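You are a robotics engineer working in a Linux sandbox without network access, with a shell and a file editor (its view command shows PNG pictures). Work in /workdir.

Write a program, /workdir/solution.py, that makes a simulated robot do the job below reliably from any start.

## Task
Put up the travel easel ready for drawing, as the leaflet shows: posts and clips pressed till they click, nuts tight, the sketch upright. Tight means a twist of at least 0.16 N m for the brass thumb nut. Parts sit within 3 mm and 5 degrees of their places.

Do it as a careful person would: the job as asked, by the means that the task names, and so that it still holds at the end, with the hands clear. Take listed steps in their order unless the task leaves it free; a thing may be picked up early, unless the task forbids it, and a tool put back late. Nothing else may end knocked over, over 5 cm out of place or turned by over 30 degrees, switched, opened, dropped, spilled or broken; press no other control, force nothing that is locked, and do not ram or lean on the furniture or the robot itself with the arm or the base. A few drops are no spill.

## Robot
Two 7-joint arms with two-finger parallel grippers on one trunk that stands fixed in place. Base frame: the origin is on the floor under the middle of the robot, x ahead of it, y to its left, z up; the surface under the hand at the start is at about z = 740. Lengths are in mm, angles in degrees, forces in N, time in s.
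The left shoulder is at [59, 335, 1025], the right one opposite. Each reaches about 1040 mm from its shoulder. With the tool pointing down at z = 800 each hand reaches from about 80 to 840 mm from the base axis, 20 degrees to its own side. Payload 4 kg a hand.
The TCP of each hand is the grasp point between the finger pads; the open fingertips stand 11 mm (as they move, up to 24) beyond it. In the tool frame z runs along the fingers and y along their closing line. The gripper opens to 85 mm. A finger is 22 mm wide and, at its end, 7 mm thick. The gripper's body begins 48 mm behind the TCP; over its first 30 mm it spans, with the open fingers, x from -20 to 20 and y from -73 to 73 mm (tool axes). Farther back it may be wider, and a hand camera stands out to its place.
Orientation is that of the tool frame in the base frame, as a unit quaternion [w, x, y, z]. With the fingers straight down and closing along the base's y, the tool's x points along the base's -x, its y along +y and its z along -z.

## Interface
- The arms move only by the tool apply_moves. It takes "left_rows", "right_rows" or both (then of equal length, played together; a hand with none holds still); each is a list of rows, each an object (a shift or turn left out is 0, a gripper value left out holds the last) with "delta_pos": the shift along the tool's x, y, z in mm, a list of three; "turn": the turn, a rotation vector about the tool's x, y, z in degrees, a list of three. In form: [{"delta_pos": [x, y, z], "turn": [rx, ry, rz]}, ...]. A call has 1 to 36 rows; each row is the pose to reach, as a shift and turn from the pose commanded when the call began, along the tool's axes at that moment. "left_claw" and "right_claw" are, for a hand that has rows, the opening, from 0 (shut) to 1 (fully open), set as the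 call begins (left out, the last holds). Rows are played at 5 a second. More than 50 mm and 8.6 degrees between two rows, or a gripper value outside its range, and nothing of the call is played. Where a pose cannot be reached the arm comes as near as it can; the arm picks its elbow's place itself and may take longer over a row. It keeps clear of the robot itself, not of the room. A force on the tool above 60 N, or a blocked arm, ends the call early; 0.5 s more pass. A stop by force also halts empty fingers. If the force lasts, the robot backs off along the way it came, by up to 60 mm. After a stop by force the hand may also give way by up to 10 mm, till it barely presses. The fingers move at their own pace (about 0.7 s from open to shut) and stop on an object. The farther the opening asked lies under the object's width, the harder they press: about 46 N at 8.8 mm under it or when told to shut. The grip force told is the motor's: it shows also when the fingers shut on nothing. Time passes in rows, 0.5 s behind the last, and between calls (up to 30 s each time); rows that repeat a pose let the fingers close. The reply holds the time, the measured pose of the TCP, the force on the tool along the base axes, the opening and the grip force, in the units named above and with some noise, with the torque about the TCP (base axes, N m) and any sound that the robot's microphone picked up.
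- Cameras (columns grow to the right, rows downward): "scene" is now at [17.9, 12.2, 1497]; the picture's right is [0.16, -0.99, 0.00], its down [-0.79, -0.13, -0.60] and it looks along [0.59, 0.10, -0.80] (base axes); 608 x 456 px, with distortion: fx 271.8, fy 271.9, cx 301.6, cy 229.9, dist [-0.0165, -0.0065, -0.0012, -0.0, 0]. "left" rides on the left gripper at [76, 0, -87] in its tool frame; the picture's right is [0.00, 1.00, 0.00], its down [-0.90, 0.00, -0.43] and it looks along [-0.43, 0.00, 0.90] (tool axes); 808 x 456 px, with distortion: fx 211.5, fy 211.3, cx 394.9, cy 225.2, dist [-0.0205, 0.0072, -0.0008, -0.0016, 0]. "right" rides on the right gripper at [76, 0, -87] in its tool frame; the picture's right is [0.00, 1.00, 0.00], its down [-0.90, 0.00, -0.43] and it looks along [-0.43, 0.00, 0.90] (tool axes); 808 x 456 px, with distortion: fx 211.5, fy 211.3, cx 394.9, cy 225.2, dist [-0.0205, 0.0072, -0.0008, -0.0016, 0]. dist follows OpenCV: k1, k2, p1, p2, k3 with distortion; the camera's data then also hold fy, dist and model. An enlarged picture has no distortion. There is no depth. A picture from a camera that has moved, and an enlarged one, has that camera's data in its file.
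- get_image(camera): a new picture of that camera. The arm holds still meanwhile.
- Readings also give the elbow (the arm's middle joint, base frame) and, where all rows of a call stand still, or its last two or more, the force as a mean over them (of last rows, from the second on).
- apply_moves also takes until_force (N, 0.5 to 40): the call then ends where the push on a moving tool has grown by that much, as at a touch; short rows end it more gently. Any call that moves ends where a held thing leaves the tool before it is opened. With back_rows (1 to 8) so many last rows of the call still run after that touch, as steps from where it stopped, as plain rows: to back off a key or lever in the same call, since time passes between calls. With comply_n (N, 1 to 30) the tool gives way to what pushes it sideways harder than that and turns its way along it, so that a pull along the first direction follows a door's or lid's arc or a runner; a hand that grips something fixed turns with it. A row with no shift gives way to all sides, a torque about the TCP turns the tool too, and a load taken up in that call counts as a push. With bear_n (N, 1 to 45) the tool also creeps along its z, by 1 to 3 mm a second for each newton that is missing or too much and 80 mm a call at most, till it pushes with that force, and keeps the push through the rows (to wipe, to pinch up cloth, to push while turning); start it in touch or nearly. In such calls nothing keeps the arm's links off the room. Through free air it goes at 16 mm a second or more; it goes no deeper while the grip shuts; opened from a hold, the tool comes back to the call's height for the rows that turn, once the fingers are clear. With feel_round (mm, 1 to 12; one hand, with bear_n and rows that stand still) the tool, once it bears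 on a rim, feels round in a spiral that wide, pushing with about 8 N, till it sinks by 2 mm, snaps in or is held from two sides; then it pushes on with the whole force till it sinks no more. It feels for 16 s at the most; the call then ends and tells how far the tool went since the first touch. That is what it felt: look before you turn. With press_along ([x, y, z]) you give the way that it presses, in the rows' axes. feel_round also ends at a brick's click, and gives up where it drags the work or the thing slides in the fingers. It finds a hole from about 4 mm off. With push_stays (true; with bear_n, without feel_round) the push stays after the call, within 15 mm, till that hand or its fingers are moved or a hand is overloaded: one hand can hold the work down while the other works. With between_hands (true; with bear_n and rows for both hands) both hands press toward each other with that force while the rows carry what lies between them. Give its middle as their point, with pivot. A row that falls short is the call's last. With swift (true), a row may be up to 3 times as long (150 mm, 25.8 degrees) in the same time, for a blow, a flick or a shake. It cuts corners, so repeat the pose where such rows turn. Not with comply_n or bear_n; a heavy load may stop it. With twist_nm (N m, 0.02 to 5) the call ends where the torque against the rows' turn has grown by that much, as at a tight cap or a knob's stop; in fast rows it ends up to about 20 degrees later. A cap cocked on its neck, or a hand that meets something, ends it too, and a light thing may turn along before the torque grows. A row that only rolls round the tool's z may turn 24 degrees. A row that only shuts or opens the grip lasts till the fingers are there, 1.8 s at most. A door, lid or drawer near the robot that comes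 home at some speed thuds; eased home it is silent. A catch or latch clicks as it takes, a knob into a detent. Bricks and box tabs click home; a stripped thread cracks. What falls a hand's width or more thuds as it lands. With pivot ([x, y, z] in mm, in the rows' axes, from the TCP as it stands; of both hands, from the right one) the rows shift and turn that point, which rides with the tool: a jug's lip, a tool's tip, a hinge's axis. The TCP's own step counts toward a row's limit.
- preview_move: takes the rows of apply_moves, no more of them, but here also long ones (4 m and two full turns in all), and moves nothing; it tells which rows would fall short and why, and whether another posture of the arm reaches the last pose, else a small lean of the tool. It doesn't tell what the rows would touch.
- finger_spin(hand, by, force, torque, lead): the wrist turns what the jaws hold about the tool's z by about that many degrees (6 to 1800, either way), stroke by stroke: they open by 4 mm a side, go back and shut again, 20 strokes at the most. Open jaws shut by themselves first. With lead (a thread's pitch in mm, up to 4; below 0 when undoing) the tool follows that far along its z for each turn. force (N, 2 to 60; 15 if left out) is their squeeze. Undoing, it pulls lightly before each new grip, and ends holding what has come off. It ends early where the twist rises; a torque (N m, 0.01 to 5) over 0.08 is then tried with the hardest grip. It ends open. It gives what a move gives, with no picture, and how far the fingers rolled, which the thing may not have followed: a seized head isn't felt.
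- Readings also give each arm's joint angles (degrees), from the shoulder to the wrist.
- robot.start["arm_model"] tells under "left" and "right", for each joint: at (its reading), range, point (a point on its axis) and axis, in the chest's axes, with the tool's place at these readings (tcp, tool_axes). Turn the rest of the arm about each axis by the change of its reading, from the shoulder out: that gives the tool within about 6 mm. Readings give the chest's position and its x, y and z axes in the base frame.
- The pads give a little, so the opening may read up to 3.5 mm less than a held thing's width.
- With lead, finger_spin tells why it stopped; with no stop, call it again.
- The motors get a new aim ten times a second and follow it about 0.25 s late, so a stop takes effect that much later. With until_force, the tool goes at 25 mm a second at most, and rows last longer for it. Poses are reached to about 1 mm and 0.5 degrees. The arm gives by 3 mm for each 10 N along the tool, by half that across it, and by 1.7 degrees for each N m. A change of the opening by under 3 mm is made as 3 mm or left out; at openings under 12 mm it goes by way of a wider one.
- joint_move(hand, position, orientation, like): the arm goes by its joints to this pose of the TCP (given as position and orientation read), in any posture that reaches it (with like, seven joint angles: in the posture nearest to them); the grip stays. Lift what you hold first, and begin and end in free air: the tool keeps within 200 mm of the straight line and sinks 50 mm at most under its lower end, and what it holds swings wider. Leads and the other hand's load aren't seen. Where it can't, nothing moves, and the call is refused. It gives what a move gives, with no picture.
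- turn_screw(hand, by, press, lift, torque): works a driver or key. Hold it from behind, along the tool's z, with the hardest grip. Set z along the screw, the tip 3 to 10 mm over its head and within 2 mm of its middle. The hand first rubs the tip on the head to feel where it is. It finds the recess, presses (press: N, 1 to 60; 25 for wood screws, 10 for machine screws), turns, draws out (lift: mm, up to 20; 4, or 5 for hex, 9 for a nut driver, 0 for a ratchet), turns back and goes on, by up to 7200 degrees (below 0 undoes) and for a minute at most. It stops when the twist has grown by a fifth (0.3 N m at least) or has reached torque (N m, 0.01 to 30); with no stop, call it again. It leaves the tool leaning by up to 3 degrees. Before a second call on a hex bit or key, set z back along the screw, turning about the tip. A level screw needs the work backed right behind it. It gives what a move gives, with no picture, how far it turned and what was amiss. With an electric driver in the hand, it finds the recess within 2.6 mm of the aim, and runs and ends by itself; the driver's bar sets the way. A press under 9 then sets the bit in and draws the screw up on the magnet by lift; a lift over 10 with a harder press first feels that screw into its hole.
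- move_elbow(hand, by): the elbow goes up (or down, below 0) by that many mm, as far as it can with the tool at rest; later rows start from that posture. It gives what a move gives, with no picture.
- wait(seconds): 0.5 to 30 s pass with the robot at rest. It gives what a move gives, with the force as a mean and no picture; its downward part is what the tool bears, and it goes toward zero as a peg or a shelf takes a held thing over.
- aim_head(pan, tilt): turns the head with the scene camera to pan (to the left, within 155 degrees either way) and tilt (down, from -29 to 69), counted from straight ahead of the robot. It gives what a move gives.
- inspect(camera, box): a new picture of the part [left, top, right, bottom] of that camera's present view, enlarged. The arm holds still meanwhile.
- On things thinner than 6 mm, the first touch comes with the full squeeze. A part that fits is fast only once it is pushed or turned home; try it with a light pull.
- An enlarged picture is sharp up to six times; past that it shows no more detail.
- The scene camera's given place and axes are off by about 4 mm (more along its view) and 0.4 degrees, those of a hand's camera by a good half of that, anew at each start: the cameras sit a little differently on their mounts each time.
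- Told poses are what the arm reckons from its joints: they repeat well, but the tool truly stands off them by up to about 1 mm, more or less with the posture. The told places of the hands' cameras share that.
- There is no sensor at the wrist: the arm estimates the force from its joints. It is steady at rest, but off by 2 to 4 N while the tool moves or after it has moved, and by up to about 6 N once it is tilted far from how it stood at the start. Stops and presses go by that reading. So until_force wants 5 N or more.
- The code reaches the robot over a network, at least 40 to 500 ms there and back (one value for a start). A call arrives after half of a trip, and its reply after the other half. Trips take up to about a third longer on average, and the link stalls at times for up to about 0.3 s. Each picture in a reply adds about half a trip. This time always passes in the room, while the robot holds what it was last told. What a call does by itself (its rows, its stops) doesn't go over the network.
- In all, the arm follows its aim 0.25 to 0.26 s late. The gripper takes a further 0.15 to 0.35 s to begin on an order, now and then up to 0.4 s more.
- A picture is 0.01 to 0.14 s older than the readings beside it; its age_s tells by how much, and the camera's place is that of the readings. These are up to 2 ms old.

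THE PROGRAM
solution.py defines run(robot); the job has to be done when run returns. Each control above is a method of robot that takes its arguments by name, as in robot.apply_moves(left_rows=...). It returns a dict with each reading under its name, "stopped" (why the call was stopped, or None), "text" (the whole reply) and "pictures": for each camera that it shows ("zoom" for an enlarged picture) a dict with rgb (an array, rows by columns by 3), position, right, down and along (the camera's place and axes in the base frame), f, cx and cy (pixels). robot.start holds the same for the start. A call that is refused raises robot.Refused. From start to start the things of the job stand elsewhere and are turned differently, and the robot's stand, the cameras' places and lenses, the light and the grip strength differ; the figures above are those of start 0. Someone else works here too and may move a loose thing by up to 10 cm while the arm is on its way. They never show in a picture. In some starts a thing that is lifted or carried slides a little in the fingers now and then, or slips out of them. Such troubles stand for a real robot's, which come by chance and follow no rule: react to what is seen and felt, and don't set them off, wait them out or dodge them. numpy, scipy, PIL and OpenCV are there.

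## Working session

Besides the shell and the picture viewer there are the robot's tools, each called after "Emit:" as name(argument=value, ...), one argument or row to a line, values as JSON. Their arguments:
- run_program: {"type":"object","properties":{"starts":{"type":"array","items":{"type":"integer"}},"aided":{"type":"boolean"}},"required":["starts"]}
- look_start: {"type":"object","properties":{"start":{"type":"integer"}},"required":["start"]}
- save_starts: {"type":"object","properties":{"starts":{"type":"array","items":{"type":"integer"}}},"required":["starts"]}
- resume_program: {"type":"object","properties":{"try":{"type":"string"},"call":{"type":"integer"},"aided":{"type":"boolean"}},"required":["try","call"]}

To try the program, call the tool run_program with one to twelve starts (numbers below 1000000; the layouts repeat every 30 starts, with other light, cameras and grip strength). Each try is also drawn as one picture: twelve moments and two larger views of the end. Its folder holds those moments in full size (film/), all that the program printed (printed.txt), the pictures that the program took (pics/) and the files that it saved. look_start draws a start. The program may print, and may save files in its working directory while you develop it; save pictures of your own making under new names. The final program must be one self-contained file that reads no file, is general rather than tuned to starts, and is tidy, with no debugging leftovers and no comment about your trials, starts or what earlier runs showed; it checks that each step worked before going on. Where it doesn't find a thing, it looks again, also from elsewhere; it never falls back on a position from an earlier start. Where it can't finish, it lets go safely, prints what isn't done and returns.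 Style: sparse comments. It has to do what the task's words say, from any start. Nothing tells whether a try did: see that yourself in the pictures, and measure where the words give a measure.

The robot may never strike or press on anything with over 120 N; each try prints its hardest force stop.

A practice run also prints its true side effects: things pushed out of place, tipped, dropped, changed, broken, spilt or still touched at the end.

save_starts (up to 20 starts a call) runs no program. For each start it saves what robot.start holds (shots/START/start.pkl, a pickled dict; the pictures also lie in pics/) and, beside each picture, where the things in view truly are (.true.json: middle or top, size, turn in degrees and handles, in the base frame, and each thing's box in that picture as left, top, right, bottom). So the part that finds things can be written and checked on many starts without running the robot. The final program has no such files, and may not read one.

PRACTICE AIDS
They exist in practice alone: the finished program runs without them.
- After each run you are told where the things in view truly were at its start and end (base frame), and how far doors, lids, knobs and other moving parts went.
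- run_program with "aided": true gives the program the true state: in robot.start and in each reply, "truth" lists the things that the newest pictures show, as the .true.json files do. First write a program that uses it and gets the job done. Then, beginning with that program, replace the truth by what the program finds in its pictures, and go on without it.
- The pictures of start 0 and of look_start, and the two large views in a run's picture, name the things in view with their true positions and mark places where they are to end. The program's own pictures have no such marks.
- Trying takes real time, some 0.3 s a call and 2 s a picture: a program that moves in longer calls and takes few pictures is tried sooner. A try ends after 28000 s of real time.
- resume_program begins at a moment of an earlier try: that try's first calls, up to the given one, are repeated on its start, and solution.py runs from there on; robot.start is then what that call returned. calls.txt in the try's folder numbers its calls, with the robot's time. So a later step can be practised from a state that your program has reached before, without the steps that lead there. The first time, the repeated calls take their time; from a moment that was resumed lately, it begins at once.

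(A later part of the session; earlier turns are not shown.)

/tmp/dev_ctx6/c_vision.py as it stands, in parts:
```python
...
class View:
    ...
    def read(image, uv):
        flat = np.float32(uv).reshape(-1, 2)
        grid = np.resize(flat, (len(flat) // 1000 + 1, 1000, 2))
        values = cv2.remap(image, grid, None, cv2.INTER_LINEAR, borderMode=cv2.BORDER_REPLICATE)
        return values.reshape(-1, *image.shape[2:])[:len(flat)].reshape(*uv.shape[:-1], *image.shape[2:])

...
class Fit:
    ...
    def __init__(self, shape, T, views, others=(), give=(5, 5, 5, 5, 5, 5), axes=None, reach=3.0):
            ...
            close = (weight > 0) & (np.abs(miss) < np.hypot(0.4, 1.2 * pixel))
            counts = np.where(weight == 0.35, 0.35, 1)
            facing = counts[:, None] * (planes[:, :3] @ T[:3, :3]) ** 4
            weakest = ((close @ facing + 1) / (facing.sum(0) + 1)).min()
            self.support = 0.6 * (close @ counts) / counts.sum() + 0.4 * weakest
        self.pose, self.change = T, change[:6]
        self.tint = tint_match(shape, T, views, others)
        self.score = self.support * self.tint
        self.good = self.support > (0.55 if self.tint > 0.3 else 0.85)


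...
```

```bash
cd /workdir/dev; cat i_steps.py; cat sabotage.py y_extra.py | head -80; cat z_trace.py; cat build.py; cat tools.py
```

```text
# ---------------------------------------------------------------- the leaflet's steps

SIDES = (('left', -1), ('right', 1))
LEDGE = RAMP @ shift(0, STUD_Y, ARM_THICK)
PENCIL = LEDGE @ shift(0, -13.2, LEDGE_THICK + 3.5)
STANDING, LADDER_WIDTH = 53.0, 60.0
STARTED, IN_PLACE = 14.0, 2.7


def leaning(kind, place, slant):
    """A sheet that stands against the ledge, raised by slant from its place."""
    return place @ shift(y=SHAPES[kind].corners[:, 2].max() * np.sin(np.radians(slant))) @ turn(X, slant)


def sheet_seat(kind, place):
    length = SHAPES[kind].corners[:, 1].max()
    upright = shift(*carry(place, (0, length, 0))) @ shift(0, -LADDER_WIDTH / 2, 12 - length) @ UPRIGHT
    return Seat(f'the {kind}', kind, place, 16, Z, leaning(kind, place @ shift(y=0.5), STANDING), upright)


STEPS = [
    *POSTS,
    Seat('the rail', 'rail', shift(0, POST_Y, DECK + COLLAR), TALL_RISE + 11 - COLLAR),
    *(Seat(f'the {side} arm', 'arm', RAMP @ shift(x * POST_X), 10) for side, x in SIDES),
    Seat('the ledge', 'ledge', LEDGE, 29),
    *(Seat(f'the {side} nut', 'nut', LEDGE @ shift(x * POST_X, 0, LEDGE_THICK), 5, None,
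           LEDGE @ shift(x * POST_X, 0, LEDGE_THICK + 6)) for side, x in SIDES),
    sheet_seat('board', FACE),
    sheet_seat('pad', FACE @ shift(z=6)),
    *(Seat(f'the {side} clip', 'clip', FACE @ shift(x * NOTCH_X, NOTCH_Y, 7.7), 24, FACE[:3, 1],
           FACE @ shift(x * NOTCH_X, NOTCH_Y + 9.5, 7.7)) for side, x in SIDES),
    Seat('the eraser', 'eraser', shift(177, -15, DECK - 12), 12),
    Seat('the bottle', 'bottle', shift(177, -66, DECK - 14), 14),
    Seat('the pencil', 'pencil', PENCIL, 0, Z, shift(*PENCIL[:3, 3] + 9 * Z)),
]


def prods(face, depth, leans):
    """Poses of the shut fingers whose side, depth from their tips, lies on a face; its y leads inward."""
    return np.array([face @ turn(Y, side) @ turn(X, lean) @ shift(y=-11) @ turn(Z, yaw) @ DOWN
                     @ shift(z=depth - fingertip(0))
                     for side, lean, yaw in itertools.product((0, -15, 15, -30, 30), leans, (-90, 90))])


class Builder(Worker):
    """Fits the parts to the easel. A fit_ method lets the part go in its seat, a fasten_ one makes it fast."""

    catches = 0

    @property
    def fast(self):
        return self.part.kind in SHEETS or self.rig.catches > self.catches

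    def press_home(self, hand, way, forces):
        """Pushes harder and harder till the part clicks or something gives way."""
        for force in forces:
            if self.fast or hand.press(way, force) > 9 and force > forces[0]:
                break
        hand.press(way, 1.5)

    def tighten(self, hand):
        for _ in range(4):
            if self.rig.call('finger_spin', hand=hand.name, by=1800, lead=1, torque=0.22)['stopped']:
                break

    def fit_plain(self, hand, seat):
        self.insert(hand, seat)
        self.let_go(hand)

    def fit_post(self, hand, seat):
        self.insert(hand, seat)
        self.press_home(hand, -Z, (17, 24, 30))
        self.let_go(hand)

    def fasten_post(self, seat):
        """Presses on the post's peg with the shut fingers."""
        home = self.easel.pose @ seat.place
        peg = shift(*carry(home, max(self.part.shape.corners, key=lambda corner: corner[2])))
        hand, T = self.reach_for([peg @ yaw @ turn(Y, lean) @ DOWN @ shift(z=-fingertip(0))
                                  for yaw in yaws(12) for lean in (0, -12, 12)], 0, 1)
        hand.line(moved(T, 15 * Z), 0)
        hand.feel(moved(T, -3 * Z), 7)
        self.press_home(hand, -Z, (25, 35, 45))
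        hand.withdraw()
        hand.jaws(85)
        return hand

    def fit_nut(self, hand, seat):
        self.insert(hand, seat)
        self.tighten(hand)
        self.let_go(hand)

    def fasten_nut(self, seat):
        """Grips the nut where it stands on its stud and turns it on."""
        holds, home = GRIPS['nut'], self.easel.pose @ seat.place
        width = round(holds.widths[0] + SPARE)
        nut = home @ shift(z=np.clip(carry(inv(home), self.part.pose[:3, 3])[2], 0, 7))
        hand, T = self.reach_for(nut @ holds.poses[(holds.leans == 0) & ~holds.makeshift], width, 1.5)
        hand.line(T @ shift(z=-25), width)
        hand.feel(T, 9)
        self.tighten(hand)
        hand.withdraw()
        return hand

    def fit_sheet(self, hand, seat):
        """Stands the sheet against the ledge and lowers it as it leans on the rear finger."""
        self.insert(hand, seat)
        E, length = self.easel.pose, hand.thing.shape.corners[:, 1].max()
        start = inv(E) @ hand.pose
        rear = int(start[1, 1] < 0)
        finger = gripper(round(LADDER_WIDTH)).solids[1 - rear]
        tops = [carry(leaning(seat.kind, seat.place, slant), (0, length, 0)) for slant in np.linspace(STANDING, 0, 19)]
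        tops += [tops[-1] + Y * back for back in (2, 4)]
        overlap = tops[0][2] - carry(start, finger)[:, 2].min()
        upright, poses = swing(start[:3, 1] * (1 - 2 * rear), Y), []
        for k, top in enumerate(tops[3:], 1):
            T = shift(*start[:3, 3]) @ pose(rotvec=upright * min(k / 6, 1)) @ shift(*-start[:3, 3]) @ start
            T = moved(T, Z * (top[2] - np.interp(k, (0, 8), (overlap, 13)) - carry(T, finger)[:, 2].min()))
            T = moved(T, Y * (LADDER_WIDTH * (rear - 0.5) + carry(inv(T), top)[1]) / T[1, 1])
            if seat.kind == 'pad':
                T = moved(T, Z * max(1.5 - carry(inv(seat.place) @ T, finger)[:, 2].min(), 0) / FACE[2, 2])
            poses.append(E @ T)
        hand.jaws(22)
        hand.thing.pose, hand.thing = E @ seat.place, None
        hand.follow(poses, LADDER_WIDTH)
        hand.withdraw()

    def fasten_sheet(self, seat):
        """Nudges the sheet into its place with the shut fingers."""
        home, shape = self.easel.pose @ seat.place, self.part.shape
        off = carry(inv(home), self.part.middle) - shape.middle
        right, top, thick = shape.corners.max(0)
        way, x, y = (X * np.sign(off[0]), right, 0.4 * top) if abs(off[0]) > off[1] else (Y, 0, top)
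        edge = home @ shift(x * way[0], y, thick - 2 + max(off[2], 0)) @ turn(Z, heading(way) + 90)
        back = home[:3, :3] @ way * (off @ way + 6)
        hand, T = self.reach_for(prods(moved(edge, back), 5, (0,))[:6], 0, 0.5)
        hand.line(T @ shift(z=-25), 0)
        hand.feel(T, 8)
        hand.feel(moved(hand.pose, -back), 9)
        hand.line(moved(hand.pose, unit(back) * 4))
        hand.withdraw()
        hand.jaws(85)
        return hand

    fit_board = fit_pad = fit_sheet
    fasten_board = fasten_pad = fasten_sheet

    def fit_clip(self, hand, seat):
        """Slides the clip on far enough for it to hold by itself."""
        for _ in range(3):
            tool, out = self.offer(hand, seat)
            hand.line(moved(tool, out * (seat.depth - 4)))
            if hand.feel(tool, 8, slow=10) > 2:
                hand.feel(tool, 8, slow=10)
            if (hand.pose - self.aim(hand, seat))[:3, 3] @ out < SEATED:
                return self.let_go(hand)
            hand.line(moved(hand.pose, out * seat.depth), step=6)
        raise Trouble('the clip does not go on')

    def fasten_clip(self, seat):
        """One hand pushes on the clip's spine while the other stands against the ledge below it."""
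        E, x = self.easel.pose, seat.place[0, 3]
        out = E[:3, :3] @ seat.out
        spine = E @ FACE @ shift(x, NOTCH_Y + 1.6, 5.5) @ turn(Z, 180)
        pushes = list(self.choices(prods(spine @ shift(y=-12), 5, (0, 15, 30)), 0, 1))
        stands = list(self.choices(prods(E @ LEDGE @ shift(x, -23.5, 25), 16, (0, -12, -25)), 0, 0))
        pairs = [(a + b + 3 * ramp(gap(gripper(0), A, carry(B, gripper(0).skin(20)[:, :3])), 40, 15), first, A, second, B)
                 for (a, first, A), (b, second, B) in itertools.product(pushes, stands) if first is not second]
        if not pairs:
            raise Trouble('the hands cannot both reach the easel')
        _, pusher, push, holder, stand = min(pairs, key=lambda pair: pair[0])
        self.park(but=pusher)
        self.travel(pusher, moved(push, out * 6) @ shift(z=-35), 0)
        self.travel(holder, moved(stand, -out * 6) @ shift(z=-35), 0)
        holder.line(moved(stand, -out * 6), step=10)
        holder.line(moved(stand, out * 2.5))
        pusher.line(moved(push, out * 6), step=10)
        pusher.feel(moved(push, -out * 14), 7)
        self.press_home(pusher, -out, (14, 22, 30, 38, 45))
        for hand, away in ((pusher, out), (holder, -out)):
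            hand.line(moved(hand.pose, away * 8))
            hand.withdraw()
        self.park(but=pusher)
        pusher.jaws(85)
        return pusher

    def fit_pencil(self, hand, seat):
        tool, out = self.offer(hand, seat)
        hand.feel(tool, 7)
        self.let_go(hand)

    def check(self, seat, hand=None):
        """Looks at the part in its seat; gives how far it is off, in mm or in steps of 1.6 degrees."""
        thing = self.part
        thing.pose = self.easel.pose @ seat.place
        view = hand.look(thing.corners(30)) if hand else self.look_from_above(thing.middle, 180 + thing.shape.radius)
        self.measure_easel(view, thing.middle)
        home, others = self.easel.pose @ seat.place, self.table.others(thing)
        axes, give = home @ shift(*thing.shape.middle), (2, 2, 2, 1.5, 1.5, 1.5)
        fit = Fit(thing.shape, home, [view], others, give, axes)
        if not fit.good or fit.support < 0.85 and thing.kind in (*SHEETS, 'clip'):
            fit = wide_fit(thing.shape, home, view, others, give, (9, 13, 7, 0, 0, 6), axes)
        if not fit.good or fit.support < PLAIN.get(thing.kind, 0):
            thing.pose = None
            return np.inf
        thing.pose, thing.lying = fit.pose, False
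        off, ray = carry(fit.pose, thing.shape.middle) - axes[:3, 3], unit(axes[:3, 3] - view.place[:3, 3])
        return max(np.linalg.norm(off - 0.5 * ray * (off @ ray)), apart(home, fit.pose)[1] / 1.6)

    def attempt(self, seat, again):
        """Goes on with a step from where it stands."""
        kind = seat.kind.split()[-1]
        fit, fasten = getattr(self, 'fit_' + kind, self.fit_plain), getattr(self, 'fasten_' + kind, None)
        self.empty_hands()
        if self.easel.pose is None:
            self.find_lost()
        off = self.check(seat) if self.part else np.inf
        if off > (STARTED if fasten else IN_PLACE):
            self.part = self.part if np.isfinite(off) else None
            if again and not self.part or self.table.lacks(seat.kind):
                self.find_lost(seat.kind)
            hand, chosen = self.bring(seat, self.part)
            self.part, self.catches = hand.thing, self.rig.catches
            fit(hand, chosen)
            off = self.check(seat, hand)
        leeway = 1.8 if seat.kind in SHEETS and not again else IN_PLACE
        if fasten and off < STARTED and (off > leeway or not self.fast):
            off = self.check(seat, fasten(seat))
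        if off > IN_PLACE or fasten and not self.fast:
            raise Trouble('it is not in its place' if off > IN_PLACE else 'it is not fast')
        self.table.attach(self.part, seat.place)

    def put(self, seat):
        """Does one step of the leaflet; false if it could not be done."""
        self.part, self.failed, self.table.blanks = None, [], []
        for again in range(8):
            self.tried = None
            try:
                self.attempt(seat, again)
                return True
            except Trouble as trouble:
                print(f'{seat.name}: {trouble}')
                self.failed += [self.tried] if self.tried else []
        return False


def run(robot):
    builder = Builder(robot)
    with contextlib.suppress(Trouble):
        builder.take_stock()
    done = list(itertools.takewhile(builder.put, STEPS))
    for tidy in (builder.empty_hands, builder.park):
        with contextlib.suppress(Trouble):
            tidy()
    missing = ', '.join(seat.name for seat in STEPS[len(done):])
    print(f'Not done: {missing}.' if missing else 'The easel is ready.')

# ---- DEV: simulated slips
import random
_S = dict(rng=None, todo=False, on=False)
_follow0, _put0, _travel0 = Hand.follow, Builder.put, Worker.travel
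def _sab_put(self, seat):
    k = [s.name for s in STEPS].index(seat.name)
    if _S['rng'] is None: _S['rng'] = random.Random(int(self.rig.last['time_s'] * 1000) + int(self.easel.pose[0, 3] * 100))
    _S['todo'] = k in SAB and _S['rng'].random() < SAB_P
    ok = _put0(self, seat)
    if not ok and k in (8, 9, 12, 13, 14, 15):
        print('FAILED', seat.name)
        for t in self.table.lacks(): self.table.things.remove(t)
        return True
    return ok
def _sab_travel(self, hand, *a, **k):
    _S['on'] = True
    try: return _travel0(self, hand, *a, **k)
    finally: _S['on'] = False
def _sab_follow(self, poses, width=None):
    if _S['on'] and _S['todo'] and self.thing and len(poses) > 3:
        _S['todo'] = False
        k = _S['rng'].randrange(1, len(poses))
        _follow0(self, poses[:k], width)
        lost, self.thing = self.thing, None
        at = carry(self.pose @ self.held, lost.shape.middle)
        log('SABOTAGE', lost.kind, at.round(), k, len(poses)); print('dropped', lost.kind, at.round(), 'E', carry(inv(_L['w'].easel.pose), at).round())
        self.move(poses[k:k + 3] + poses[k:k + 3][-1:] * 2, self.width + 6)
        self.jaws(0)
        lost.fallen = True
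        lost.last = laid(lost.shape, self.pose @ self.held) if lost.lying else lost.last
        raise Trouble(f'the {lost.kind} slipped out')
    return _follow0(self, poses, width)
Builder.put, Worker.travel, Hand.follow = _sab_put, _sab_travel, _sab_follow

SAB, SAB_P = (12,13,14,15,16), 0.7

# ---- DEV: simulated slips
import random
_S = dict(rng=None, todo=False, on=False)
_follow0, _put0, _travel0 = Hand.follow, Builder.put, Worker.travel
def _sab_put(self, seat):
    k = [s.name for s in STEPS].index(seat.name)
    if _S['rng'] is None: _S['rng'] = random.Random(int(self.rig.last['time_s'] * 1000) + int(self.easel.pose[0, 3] * 100))
    _S['todo'] = k in SAB and _S['rng'].random() < SAB_P
    ok = _put0(self, seat)
    if not ok and k in (8, 9, 12, 13, 14, 15):
        print('FAILED', seat.name)
        for t in self.table.lacks(): self.table.things.remove(t)
        return True
    return ok
def _sab_travel(self, hand, *a, **k):
    _S['on'] = True
    try: return _travel0(self, hand, *a, **k)
    finally: _S['on'] = False
def _sab_follow(self, poses, width=None):
    if _S['on'] and _S['todo'] and self.thing and len(poses) > 3:
        _S['todo'] = False
        k = _S['rng'].randrange(1, len(poses))
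        _follow0(self, poses[:k], width)
        lost, self.thing = self.thing, None
        at = carry(self.pose @ self.held, lost.shape.middle)
        log('SABOTAGE', lost.kind, at.round(), k, len(poses)); print('dropped', lost.kind, at.round(), 'E', carry(inv(_L['w'].easel.pose), at).round())
        self.move(poses[k:k + 3] + poses[k:k + 3][-1:] * 2, self.width + 6)
        self.jaws(0)
        lost.fallen = True
        lost.last = laid(lost.shape, self.pose @ self.held) if lost.lying else lost.last
        raise Trouble(f'the {lost.kind} slipped out')
    return _follow0(self, poses, width)
Builder.put, Worker.travel, Hand.follow = _sab_put, _sab_travel, _sab_follow


# ---------------------------------------------------------------- DEV TRACE (not in the final program)
import pickle, base64, time, traceback, os, sys, zlib
np.set_printoptions(precision=1, suppress=True, linewidth=200)
_L = dict(n=0, pic=0, f=None, views=[], fits=[], t0=time.time(), step='')
def log(*a):
    if _L['f'] is None: _L['f'] = open('log.txt', 'w')
    print(*a, file=_L['f'], flush=True)
def _p(T): return f"{np.round(T[:3,3],1)} r{np.round(rotvec(T),1)}"
_call = Rig.call
def _traced_call(self, method, **a):
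    _L['n'] += 1
    try:
        r = _call(self, method, **a)
    except Trouble as e:
        _L['n'] -= 1
        log('   refused', method, e); raise
    if method != 'inspect':
        opts = {k: (len(v) if 'rows' in k else np.round(v, 2).tolist() if not isinstance(v, str) else v) for k, v in a.items()}
        s = f"   #{_L['n']} {method} {opts}"
        side = a.get('hand') or ('left' if 'left_rows' in a else 'right' if 'right_rows' in a else None)
        if side and 'left_position' in r:
            s += f" t{r['time_s']:.0f} p{r[side+'_position']} F{r[side+'_wrist_force']} w{r[side+'_width']} g{r[side+'_gripper_force']} j{[round(x) for x in r[side+'_joint angles']]}".replace(', ', ',')
        if r.get('stopped'): s += f" STOP {r['stopped']}"
        extra = [l for l in r['text'].splitlines() if not l.startswith(('time_s', 'left_', 'right_', 'chest', 'head pan', 'left joints', 'right joints'))]
        if extra and not (method == 'preview_move' and 'short' not in r['text']): s += ' | ' + ' / '.join(extra)[:420]
        log(s)
    return r
Rig.call = _traced_call
def _overlay(view, items, name):
    im = np.clip(view.image * 140, 0, 255).astype('u1')[..., ::-1].copy()
    for k, (sh, T) in enumerate(items):
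        rows, outl, _ = visible_edges(view, sh, T, [(s, t, 0) for j, (s, t) in enumerate(items) if j != k])
        for p, o in zip(view.project(carry(T, rows[:, :3]))[0], outl):
            cv2.circle(im, tuple((p * 16).astype(int)), 14, (0, 255, 0) if o else (255, 0, 255), -1, cv2.LINE_AA, 4)
    cv2.imwrite(f"v{_L['n']:04d}_{name.replace(' ', '_')}.jpg", im, [cv2.IMWRITE_JPEG_QUALITY, 88])
_look = Hand.look
def _traced_look(self, *a, **k):
    v = _look(self, *a, **k); _L['views'].append((v, _L['n']))
    if hasattr(_L['w'], 'table'): pickle.dump(dict(_state(_L['w']), hand=self.name, place=v.place), open(f"look{_L['n']}.pkl", 'wb'))
    return v
Hand.look = _traced_look
_fit = Fit.__init__
def _traced_fit(self, shape, *a, **k):
    _fit(self, shape, *a, **k); self.shape = shape; _L['fits'].append(self)
Fit.__init__ = _traced_fit
def _state(w):
    t = w.table
    kinds = {id(s): k for k, s in SHAPES.items()}
    return dict(things=[(x.kind, x.pose, x.lying, t.things.index(x.carrier) if x.carrier in t.things else None, x.slot) for x in t.things],
                members=[(kinds[id(s)], T) for s, T in t.members], spots=t.seen_spots, head=w.head_error, sightings=w.sightings, greys=w.rig.greys,
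                lenses={n: dict(f=p['f'], cx=p['cx'], cy=p['cy'], shape=p['rgb'].shape) for n, p in w.rig.lenses.items()},
                last={k: v for k, v in w.rig.last.items() if k not in ('pictures', 'text', 'truth')}, n=_L['n'],
                hands=[(h.mount, t.things.index(h.thing) if h.thing in t.things else None, h.held) for h in w.hands])
def _restore(w, s):
    t = w.table
    t.things = [Thing(k) for k, *_ in s['things']]
    for x, (k, T, lying, c, slot) in zip(t.things, s['things']):
        x.pose, x.lying, x.carrier, x.slot = T, lying, None if c is None else t.things[c], slot
    t.easel = w.easel = t.things[0]
    t.members = [(SHAPES[k], T) for k, T in s['members']]
    if len(t.members) > 1: t.easel.shape = Shape.union(t.members)
    t.seen_spots, w.head_error, w.sightings = s['spots'], s['head'], s.get('sightings', [])
    for h, (m, k, held) in zip(w.hands, s['hands']):
        h.mount, h.thing, h.held = m, None if k is None else t.things[k], held
def _dump(w, name):
    items = w.table.others() + [(h.thing.shape, h.pose @ h.held) for h in w.hands if h.thing and h.held is not None]
    for v, n in _L['views']:
        keep, _L['n'] = _L['n'], n
        _overlay(v, items, name); _L['n'] = keep
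    _L['views'] = []
def _wrap(cls, name, after=None):
    f = getattr(cls, name)
    def g(self, *a, **k):
        what = ' '.join(str(getattr(x, 'name', None) or getattr(x, 'kind', '')) for x in a)
        log(f"> {name} {what}")
        if name != 'put': _L['fits'] = []
        try:
            r = f(self, *a, **k)
        except Trouble as e:
            log(f"! {name}: {e}"); _dump(self, 'fail_' + name); raise
        finally:
            if name in ('measure_load', 'measure_easel', 'check', 'locate', 'verify', 'take'):
                log('     fits', ' '.join(f'{x.support:.2f}/{x.tint:.2f}' for x in _L['fits'][:14]))
        if after: after(self, r, *a)
        return r
    setattr(cls, name, g)
_line = Hand.feel
def _traced_feel(self, *a, **k):
    if _L['views']: _dump(_L['w'], 'pre')
    r = _line(self, *a, **k); log(f'     feel left {r:.1f}'); return r
Hand.feel = _traced_feel
def _after_load(w, r, hand, *a): log('     held', _p(hand.held))
def _after_easel(w, r, *a): log('     easel', _p(w.easel.pose)); _dump(w, 'easel')
def _after_take(w, r, hand, *a): log('     took', r, _p(hand.held) if hand.thing else ''); _dump(w, 'take')
def _after_check(w, r, *a):
    f = _L['fits'][-1]; log('     check', a[0].name, 'off', round(float(r), 1), np.round(f.change, 1), round(f.support, 2), round(f.tint, 2))
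    _dump(w, 'check')
for _n, _a in dict(take=_after_take, measure_load=_after_load, measure_easel=_after_easel, insert=None, lay_down=None, let_go=None,
                   find_lost=None, check=_after_check, put=None, fasten_clip=None, fasten_nut=None, aim=None, fasten_post=None, fasten_pad=None, fasten_board=None, survey=None, send_home=None).items():
    if hasattr(Builder, _n): _wrap(Builder, _n, _a)
_plan = Plan.__init__
def _traced_plan(self, *a, **k):
    t = time.time(); _plan(self, *a, **k)
    log(f"   plan {self.thing.kind} at {np.round(self.thing.pose[:3,3])} cost {self.cost:.1f} {time.time()-t:.1f}s", [(int(s), int(e), 'LR'[h], int(self.grips.leans[g]), round(float(self.costs[s, h, g]), 1), round(float(self.costs[e, h, g]), 1)) for s, e, h, g in self.legs])
Plan.__init__ = _traced_plan
_init, _stock, _put = Builder.__init__, Builder.take_stock, Builder.put
class _Done(BaseException): pass
def _traced_init(self, robot):
    _L['w'] = self
    if not RESUME: return _init(self, robot)
    s = pickle.loads(zlib.decompress(base64.b64decode(RESUME)))
    def rig_init(rig, robot):
        rig.robot, rig.last, rig.greys, rig.catches = robot, s['last'], s['greys'], 0
        rig.lenses = {n: dict(p, rgb=np.zeros(p['shape'], 'u1')) for n, p in s['lenses'].items()}
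    Rig.__init__ = rig_init
    _init(self, robot); _restore(self, s); _L['n'] = s['n']
def _traced_stock(self):
    if not RESUME:
        _stock(self); _dump(self, 'stock')
        log('missing', [x.kind for x in self.table.things if x.pose is None])
        for x in self.table.known(): log('  ', x.kind, np.round(carry(x.pose, x.shape.middle)), round(heading(x.pose[:3, 0])))
def _traced_put(self, seat, *a, **k):
    k0 = [s.name for s in STEPS].index(seat.name)
    if k0 < FIRST: return True
    if not os.path.exists(f'state{k0}.pkl'): pickle.dump(_state(self), open(f'state{k0}.pkl', 'wb'))
    if k0 >= UNTIL: raise _Done()
    log(f"=== step {k0} {seat.name} call {_L['n']} real {time.time()-_L['t0']:.0f}")
    return _put(self, seat, *a, **k)
Builder.__init__, Builder.take_stock, Builder.put = _traced_init, _traced_stock, _traced_put
_run = run
def run(robot):
    try:
        _run(robot)
    except _Done:
        pass
    except Exception:
        print(traceback.format_exc()[-900:]); log(traceback.format_exc())
    w = _L['w']
    pickle.dump(_state(w), open('state_end.pkl', 'wb'))
    if not os.path.exists(f'state{len(w.table.members)-1}.pkl') and not any(h.thing for h in w.hands):
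        pickle.dump(_state(w), open(f'state{len(w.table.members)-1}.pkl', 'wb'))
    print(f"on easel: {len(w.table.members)-1}, calls {_L['n']}, real {time.time()-_L['t0']:.0f} s")
"""build.py final | dev [until] [run_dir first]"""
import sys, os, pickle, base64, zlib, glob
D=os.path.dirname(os.path.abspath(__file__))
src=''.join(open(f).read() for f in sorted(glob.glob(D+'/[a-j]_*.py')))
if sys.argv[1]!='final':
    until=int(sys.argv[2]) if len(sys.argv)>2 else 99
    resume,first='',0
    if len(sys.argv)>3:
        first=int(sys.argv[4]); raw=open(f'{D}/../runs/{sys.argv[3]}/state{first}.pkl','rb').read()
        resume=base64.b64encode(zlib.compress(raw)).decode(); print('resume', sys.argv[3], 'call', pickle.loads(raw)['n'])
    src+=f"\nUNTIL, FIRST, RESUME = {until}, {first}, {resume!r}\n"+open(D+'/z_trace.py').read()
    if os.path.exists(D+'/y_extra.py'): src+=open(D+'/y_extra.py').read()
compile(src,'solution.py','exec')
open(D+'/../solution.py','w').write(src); print(len(src.splitlines()),'lines')
import sys, os, json, pickle, glob
D=os.path.dirname(os.path.abspath(__file__))
for f in sorted(os.path.basename(x) for x in glob.glob(D+'/[a-j]_*.py')):
    exec(compile(open(os.path.join(D,f)).read(),f,'exec'))
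np.set_printoptions(precision=2,suppress=True,linewidth=160)
def loadpic(f):
    c=json.load(open(f[:-4]+'.json')); c={k:(np.array(v) if isinstance(v,list) else v) for k,v in c.items()}
    c['rgb']=cv2.imread(f)[...,::-1].copy(); return c
def mkview(f,corr=np.eye(4),grey=(118,121,124)):
    c=loadpic(f); v=View(c,frame(c['position'],c['down'],c['along'])@corr,grey); v.rgb=c['rgb']; return v
def overlay(view,items,scale=1,crop=True,rot=False,gain=1.3,pad=25):
    im=np.clip(view.image*120*gain,0,255).astype('u1')[...,::-1].copy() if not hasattr(view,'rgb') else np.clip(view.rgb[...,::-1]*float(gain),0,255).astype('u1')
    im=cv2.resize(im,None,fx=scale,fy=scale,interpolation=cv2.INTER_CUBIC); U=[]
    for k,(sh,T) in enumerate(items):
        rows,outl,_=visible_edges(view,sh,T,[(s,t,0) for j,(s,t) in enumerate(items) if j!=k])
        uv=(view.project(carry(T,rows[:,:3]))[0]+0.5)*scale-0.5; U.append(uv)
        for p,o in zip(uv,outl): cv2.circle(im,tuple((p*16).astype(int)),12,(0,255,0) if o else (255,0,255),-1,cv2.LINE_AA,4)
    U=np.vstack(U) if U else []
    if crop and len(U):
        a=np.maximum(U.min(0)-pad,0).astype(int); b=(U.max(0)+pad).astype(int); im=im[a[1]:b[1],a[0]:b[0]]
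    return np.ascontiguousarray(im[::-1,::-1]) if rot else im
def tile(ims,W=1600,out='/tmp/a.png'):
    rows=[[]]; w=0
    for i in ims:
        i=i[:,:W]
        if w+i.shape[1]>W: rows.append([]); w=0
        rows[-1].append(i); w+=i.shape[1]+3
    R=[]
    for r in rows:
        if not r: continue
        H=max(i.shape[0] for i in r); m=np.hstack([np.pad(i,((0,H-i.shape[0]+3),(0,3),(0,0))) for i in r])[:,:W]
        R.append(np.pad(m,((0,0),(0,W-m.shape[1]),(0,0))))
    cv2.imwrite(out,np.vstack(R))
def show(T): return f"{np.round(T[:3,3],2)} yaw {heading(T[:3,0]):.2f} tilt {angle(T[:3,2],Z):.2f}"
def survey(s,run='009'):
    d=pickle.load(open(f'../runs/{run}_start{s}/survey.pkl','rb')); v=View(d['p'],camera_pose(d['p']),d['greys']['scene']); return v
COL=dict(wood=(0,110,255),pale=(160,255,255),brass=(0,255,0),blue=(255,0,0),green=(0,120,0),black=(255,0,255),white=(255,255,255),dark=(255,0,255))
def tintmap(v): return np.clip(sum(v.tints[k][...,None]*np.array(COL[k]) for k in v.tints if k in COL),0,255).astype('u1')
_tr=open(os.path.join(D,'z_trace.py')).read()
exec(_tr[_tr.index('def _restore'):_tr.index('def _dump')])
def worker(s):
    w=Builder.__new__(Builder); rig=w.rig=Rig.__new__(Rig); rig.last,rig.greys=s['last'],s['greys']
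    w.hands=[Hand(rig,n) for n in ('left','right')]; w.table=Table(); w.failed=[]; _restore(w,s); return w
def at(run,n):
    s=pickle.load(open(f'{D}/../runs/{run}/look{n}.pkl','rb')); w=worker(s); hand=w.hands[s['hand']=='right']
    v=View(loadpic(picfile(run,n)),s['place'],s['greys'][s['hand']])
    v.blockers=[(gripper(round(hand.width),False),hand.pose,1.5)]
    return w,hand,v
def picfile(run,n):
    calls=[int(l.split()[0]) for l in open(f'{D}/../runs/{run}/calls.txt') if l.split()[-1]=='inspect']
    files=sorted(glob.glob(f'{D}/../runs/{run}/pics/*_zoom.png'),key=lambda f:int(os.path.basename(f).split('_')[0]))
    return files[calls.index(n)-len(calls)]
def resid(view,shape,T,others=(),scale=2,reach=0.9,pad=20,gain=1.3):
    im=cv2.resize(np.clip(view.image*120*gain,0,255).astype('u1')[...,::-1],None,fx=scale,fy=scale,interpolation=cv2.INTER_CUBIC)
    pts,planes,weight,pixel,_=find_edges(view,shape,T,[(s,a,0.6) for s,a in others],reach)
    P=carry(T,pts); miss=(P*planes[:,:3]).sum(1)+planes[:,3]; uv=(view.project(P)[0]+.5)*scale-.5
    for p,m,w,px in zip(uv,miss,weight,pixel):
        c=(255,0,0) if w==0 else (0,255,0) if abs(m)<np.hypot(.4,1.2*px) else (0,0,255)
        cv2.circle(im,tuple((p*16).astype(int)),20 if w!=0.35 else 12,c,-1,cv2.LINE_AA,4)
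    a=np.maximum(uv.min(0)-pad,0).astype(int); b=(uv.max(0)+pad).astype(int); return im[a[1]:b[1],a[0]:b[0]]
def overviews(run):
    """call numbers of the first picture of each overview"""
    L=[l.split() for l in open(f'{D}/../runs/{run}/calls.txt')]
    return [int(l[0])+1 for l in L if l[-1]=='aim_head']
def overview(run,n,state=0):
    s=pickle.load(open(f'{D}/../runs/{run}/state{state}.pkl','rb'))
    p=stitch([loadpic(picfile(run,n+k)) for k in range(6)])
    return View(p,camera_pose(p)@s['head'],s['greys']['scene'])
```

```bash
cd /workdir/dev; cp -r /workdir/dev /tmp/dev_ctx7; mv y_extra.py /tmp/y_extra_old.py; cat ed.py; cat lg.sh lg2.sh; cat slips.py; python - <<'E'
import re
p='c_vision.py'; s=open(p).read()
s=s.replace("self.good = self.support > (0.55 if self.tint > 0.3 else 0.85)","self.good = self.tint > 0.12 and self.support > (0.55 if self.tint > 0.3 else 0.85)")
open(p,'w').write(s)
E
python build.py dev; ls /workdir/runs | tail -20; df -h /workdir | tail -1; du -sh /workdir/runs
```

```text
def sub(f,a,b,n=1):
    s=open(f).read(); assert s.count(a)>=1,(f,a); open(f,'w').write(s.replace(a,b,n))
def between(f,a,b,new):
    s=open(f).read(); i=s.index(a); j=s.index(b,i) if b else len(s); open(f,'w').write(s[:i]+new+s[j:])
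#!/bin/bash
# lg.sh run [from-pattern] : compact log
cd /workdir/runs/$1; awk -v p="${2:-=== step}" 'index($0,p){f=1} f' log.txt | grep -v "^  File\|^    [a-z~_]\|preview_move {'[a-z_]*': [0-9]*}$" | sed "s/apply_moves //; s/'//g; s/left_rows: /L/; s/right_rows: /R/; s/left_claw/claw/; s/right_claw/claw/" | cut -c1-${3:-230}
#!/bin/bash
# lg2.sh run from to : terse log between call numbers
cd /workdir/runs/$1; awk -v a="$2" -v b="$3" '$1 ~ /^#/ && substr($1,2)+0 >= a {f=1} f{ if ($1 ~ /^#/ && substr($1,2)+0 > b) exit; print}' log.txt | grep -v "^  File\|^    [a-z~_]\|preview_move {'[a-z_]*': [0-9]*}$\|^> \(measure\|let_go\|put\|insert\|check\)" | sed "s/apply_moves //; s/'//g; s/left_rows: /L/; s/right_rows: /R/; s/left_claw/claw/; s/right_claw/claw/; s/ t[0-9]* p/ p/; s/the commanded pose is now the measured one//g; s/the force on the tool changed by as much as was asked/touch/g; s/| stopped in row.*touch;//; s/stopped in row//; s/^  *//" | if [ -z "$5" ]; then sed 's/ j\[[-0-9,]*\]//'; else cat; fi | cut -c1-${4:-200}
import sys,re,glob,numpy as np
P=lambda s:np.array([float(x) for x in re.search(r' p\[(.*?)\]',s)[1].split(',')])
for f in sorted(sum((glob.glob(f'../runs/{p}*/log.txt') for p in sys.argv[1:]),[])):
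    L=open(f).read().split('\n')
    for i,l in enumerate(L):
        if 'left the tool' in l and l.startswith('   #'):
            t=max(k for k in range(i) if L[k].startswith('> take'))
            g=max(k for k in range(t,i) if 'feel left' in L[k] and k<t+12)+1
            kind=' '.join(L[t].split()[3:]); nxt=[x.strip()[:60] for x in L[i:i+120] if x.startswith('   plan '+kind)][:2]
            pre=[x.strip()[:42] for x in L[max(t-3,0):t] if x.startswith('   plan '+kind)]
            tt=lambda s:int(re.search(r' t(\d+) ',s)[1])
            print(f.split('/')[2],kind,'dt',tt(l)-tt(L[g]),'moved',(P(l)-P(L[g])).round(),re.search(r'row \d+',l)[0],'of',re.search(r"rows': (\d+)",l)[1],'thud' in l+L[i+1]+L[i+2],[x[5+len(kind):] for x in pre],'->',[x[5+len(kind):40] for x in nxt])
2029 lines
022_start15
022_start19
022_start2
022_start25
023_start10
023_start3
023_start4
023_start5
023_start55
023_start6
023_start7
023_start8
024_start12
024_start13
024_start14
024_start16
024_start17
024_start20
024_start21
024_start48
/dev/vda        252G  3.3G   78G   5% /
1.8G	/workdir/runs
```

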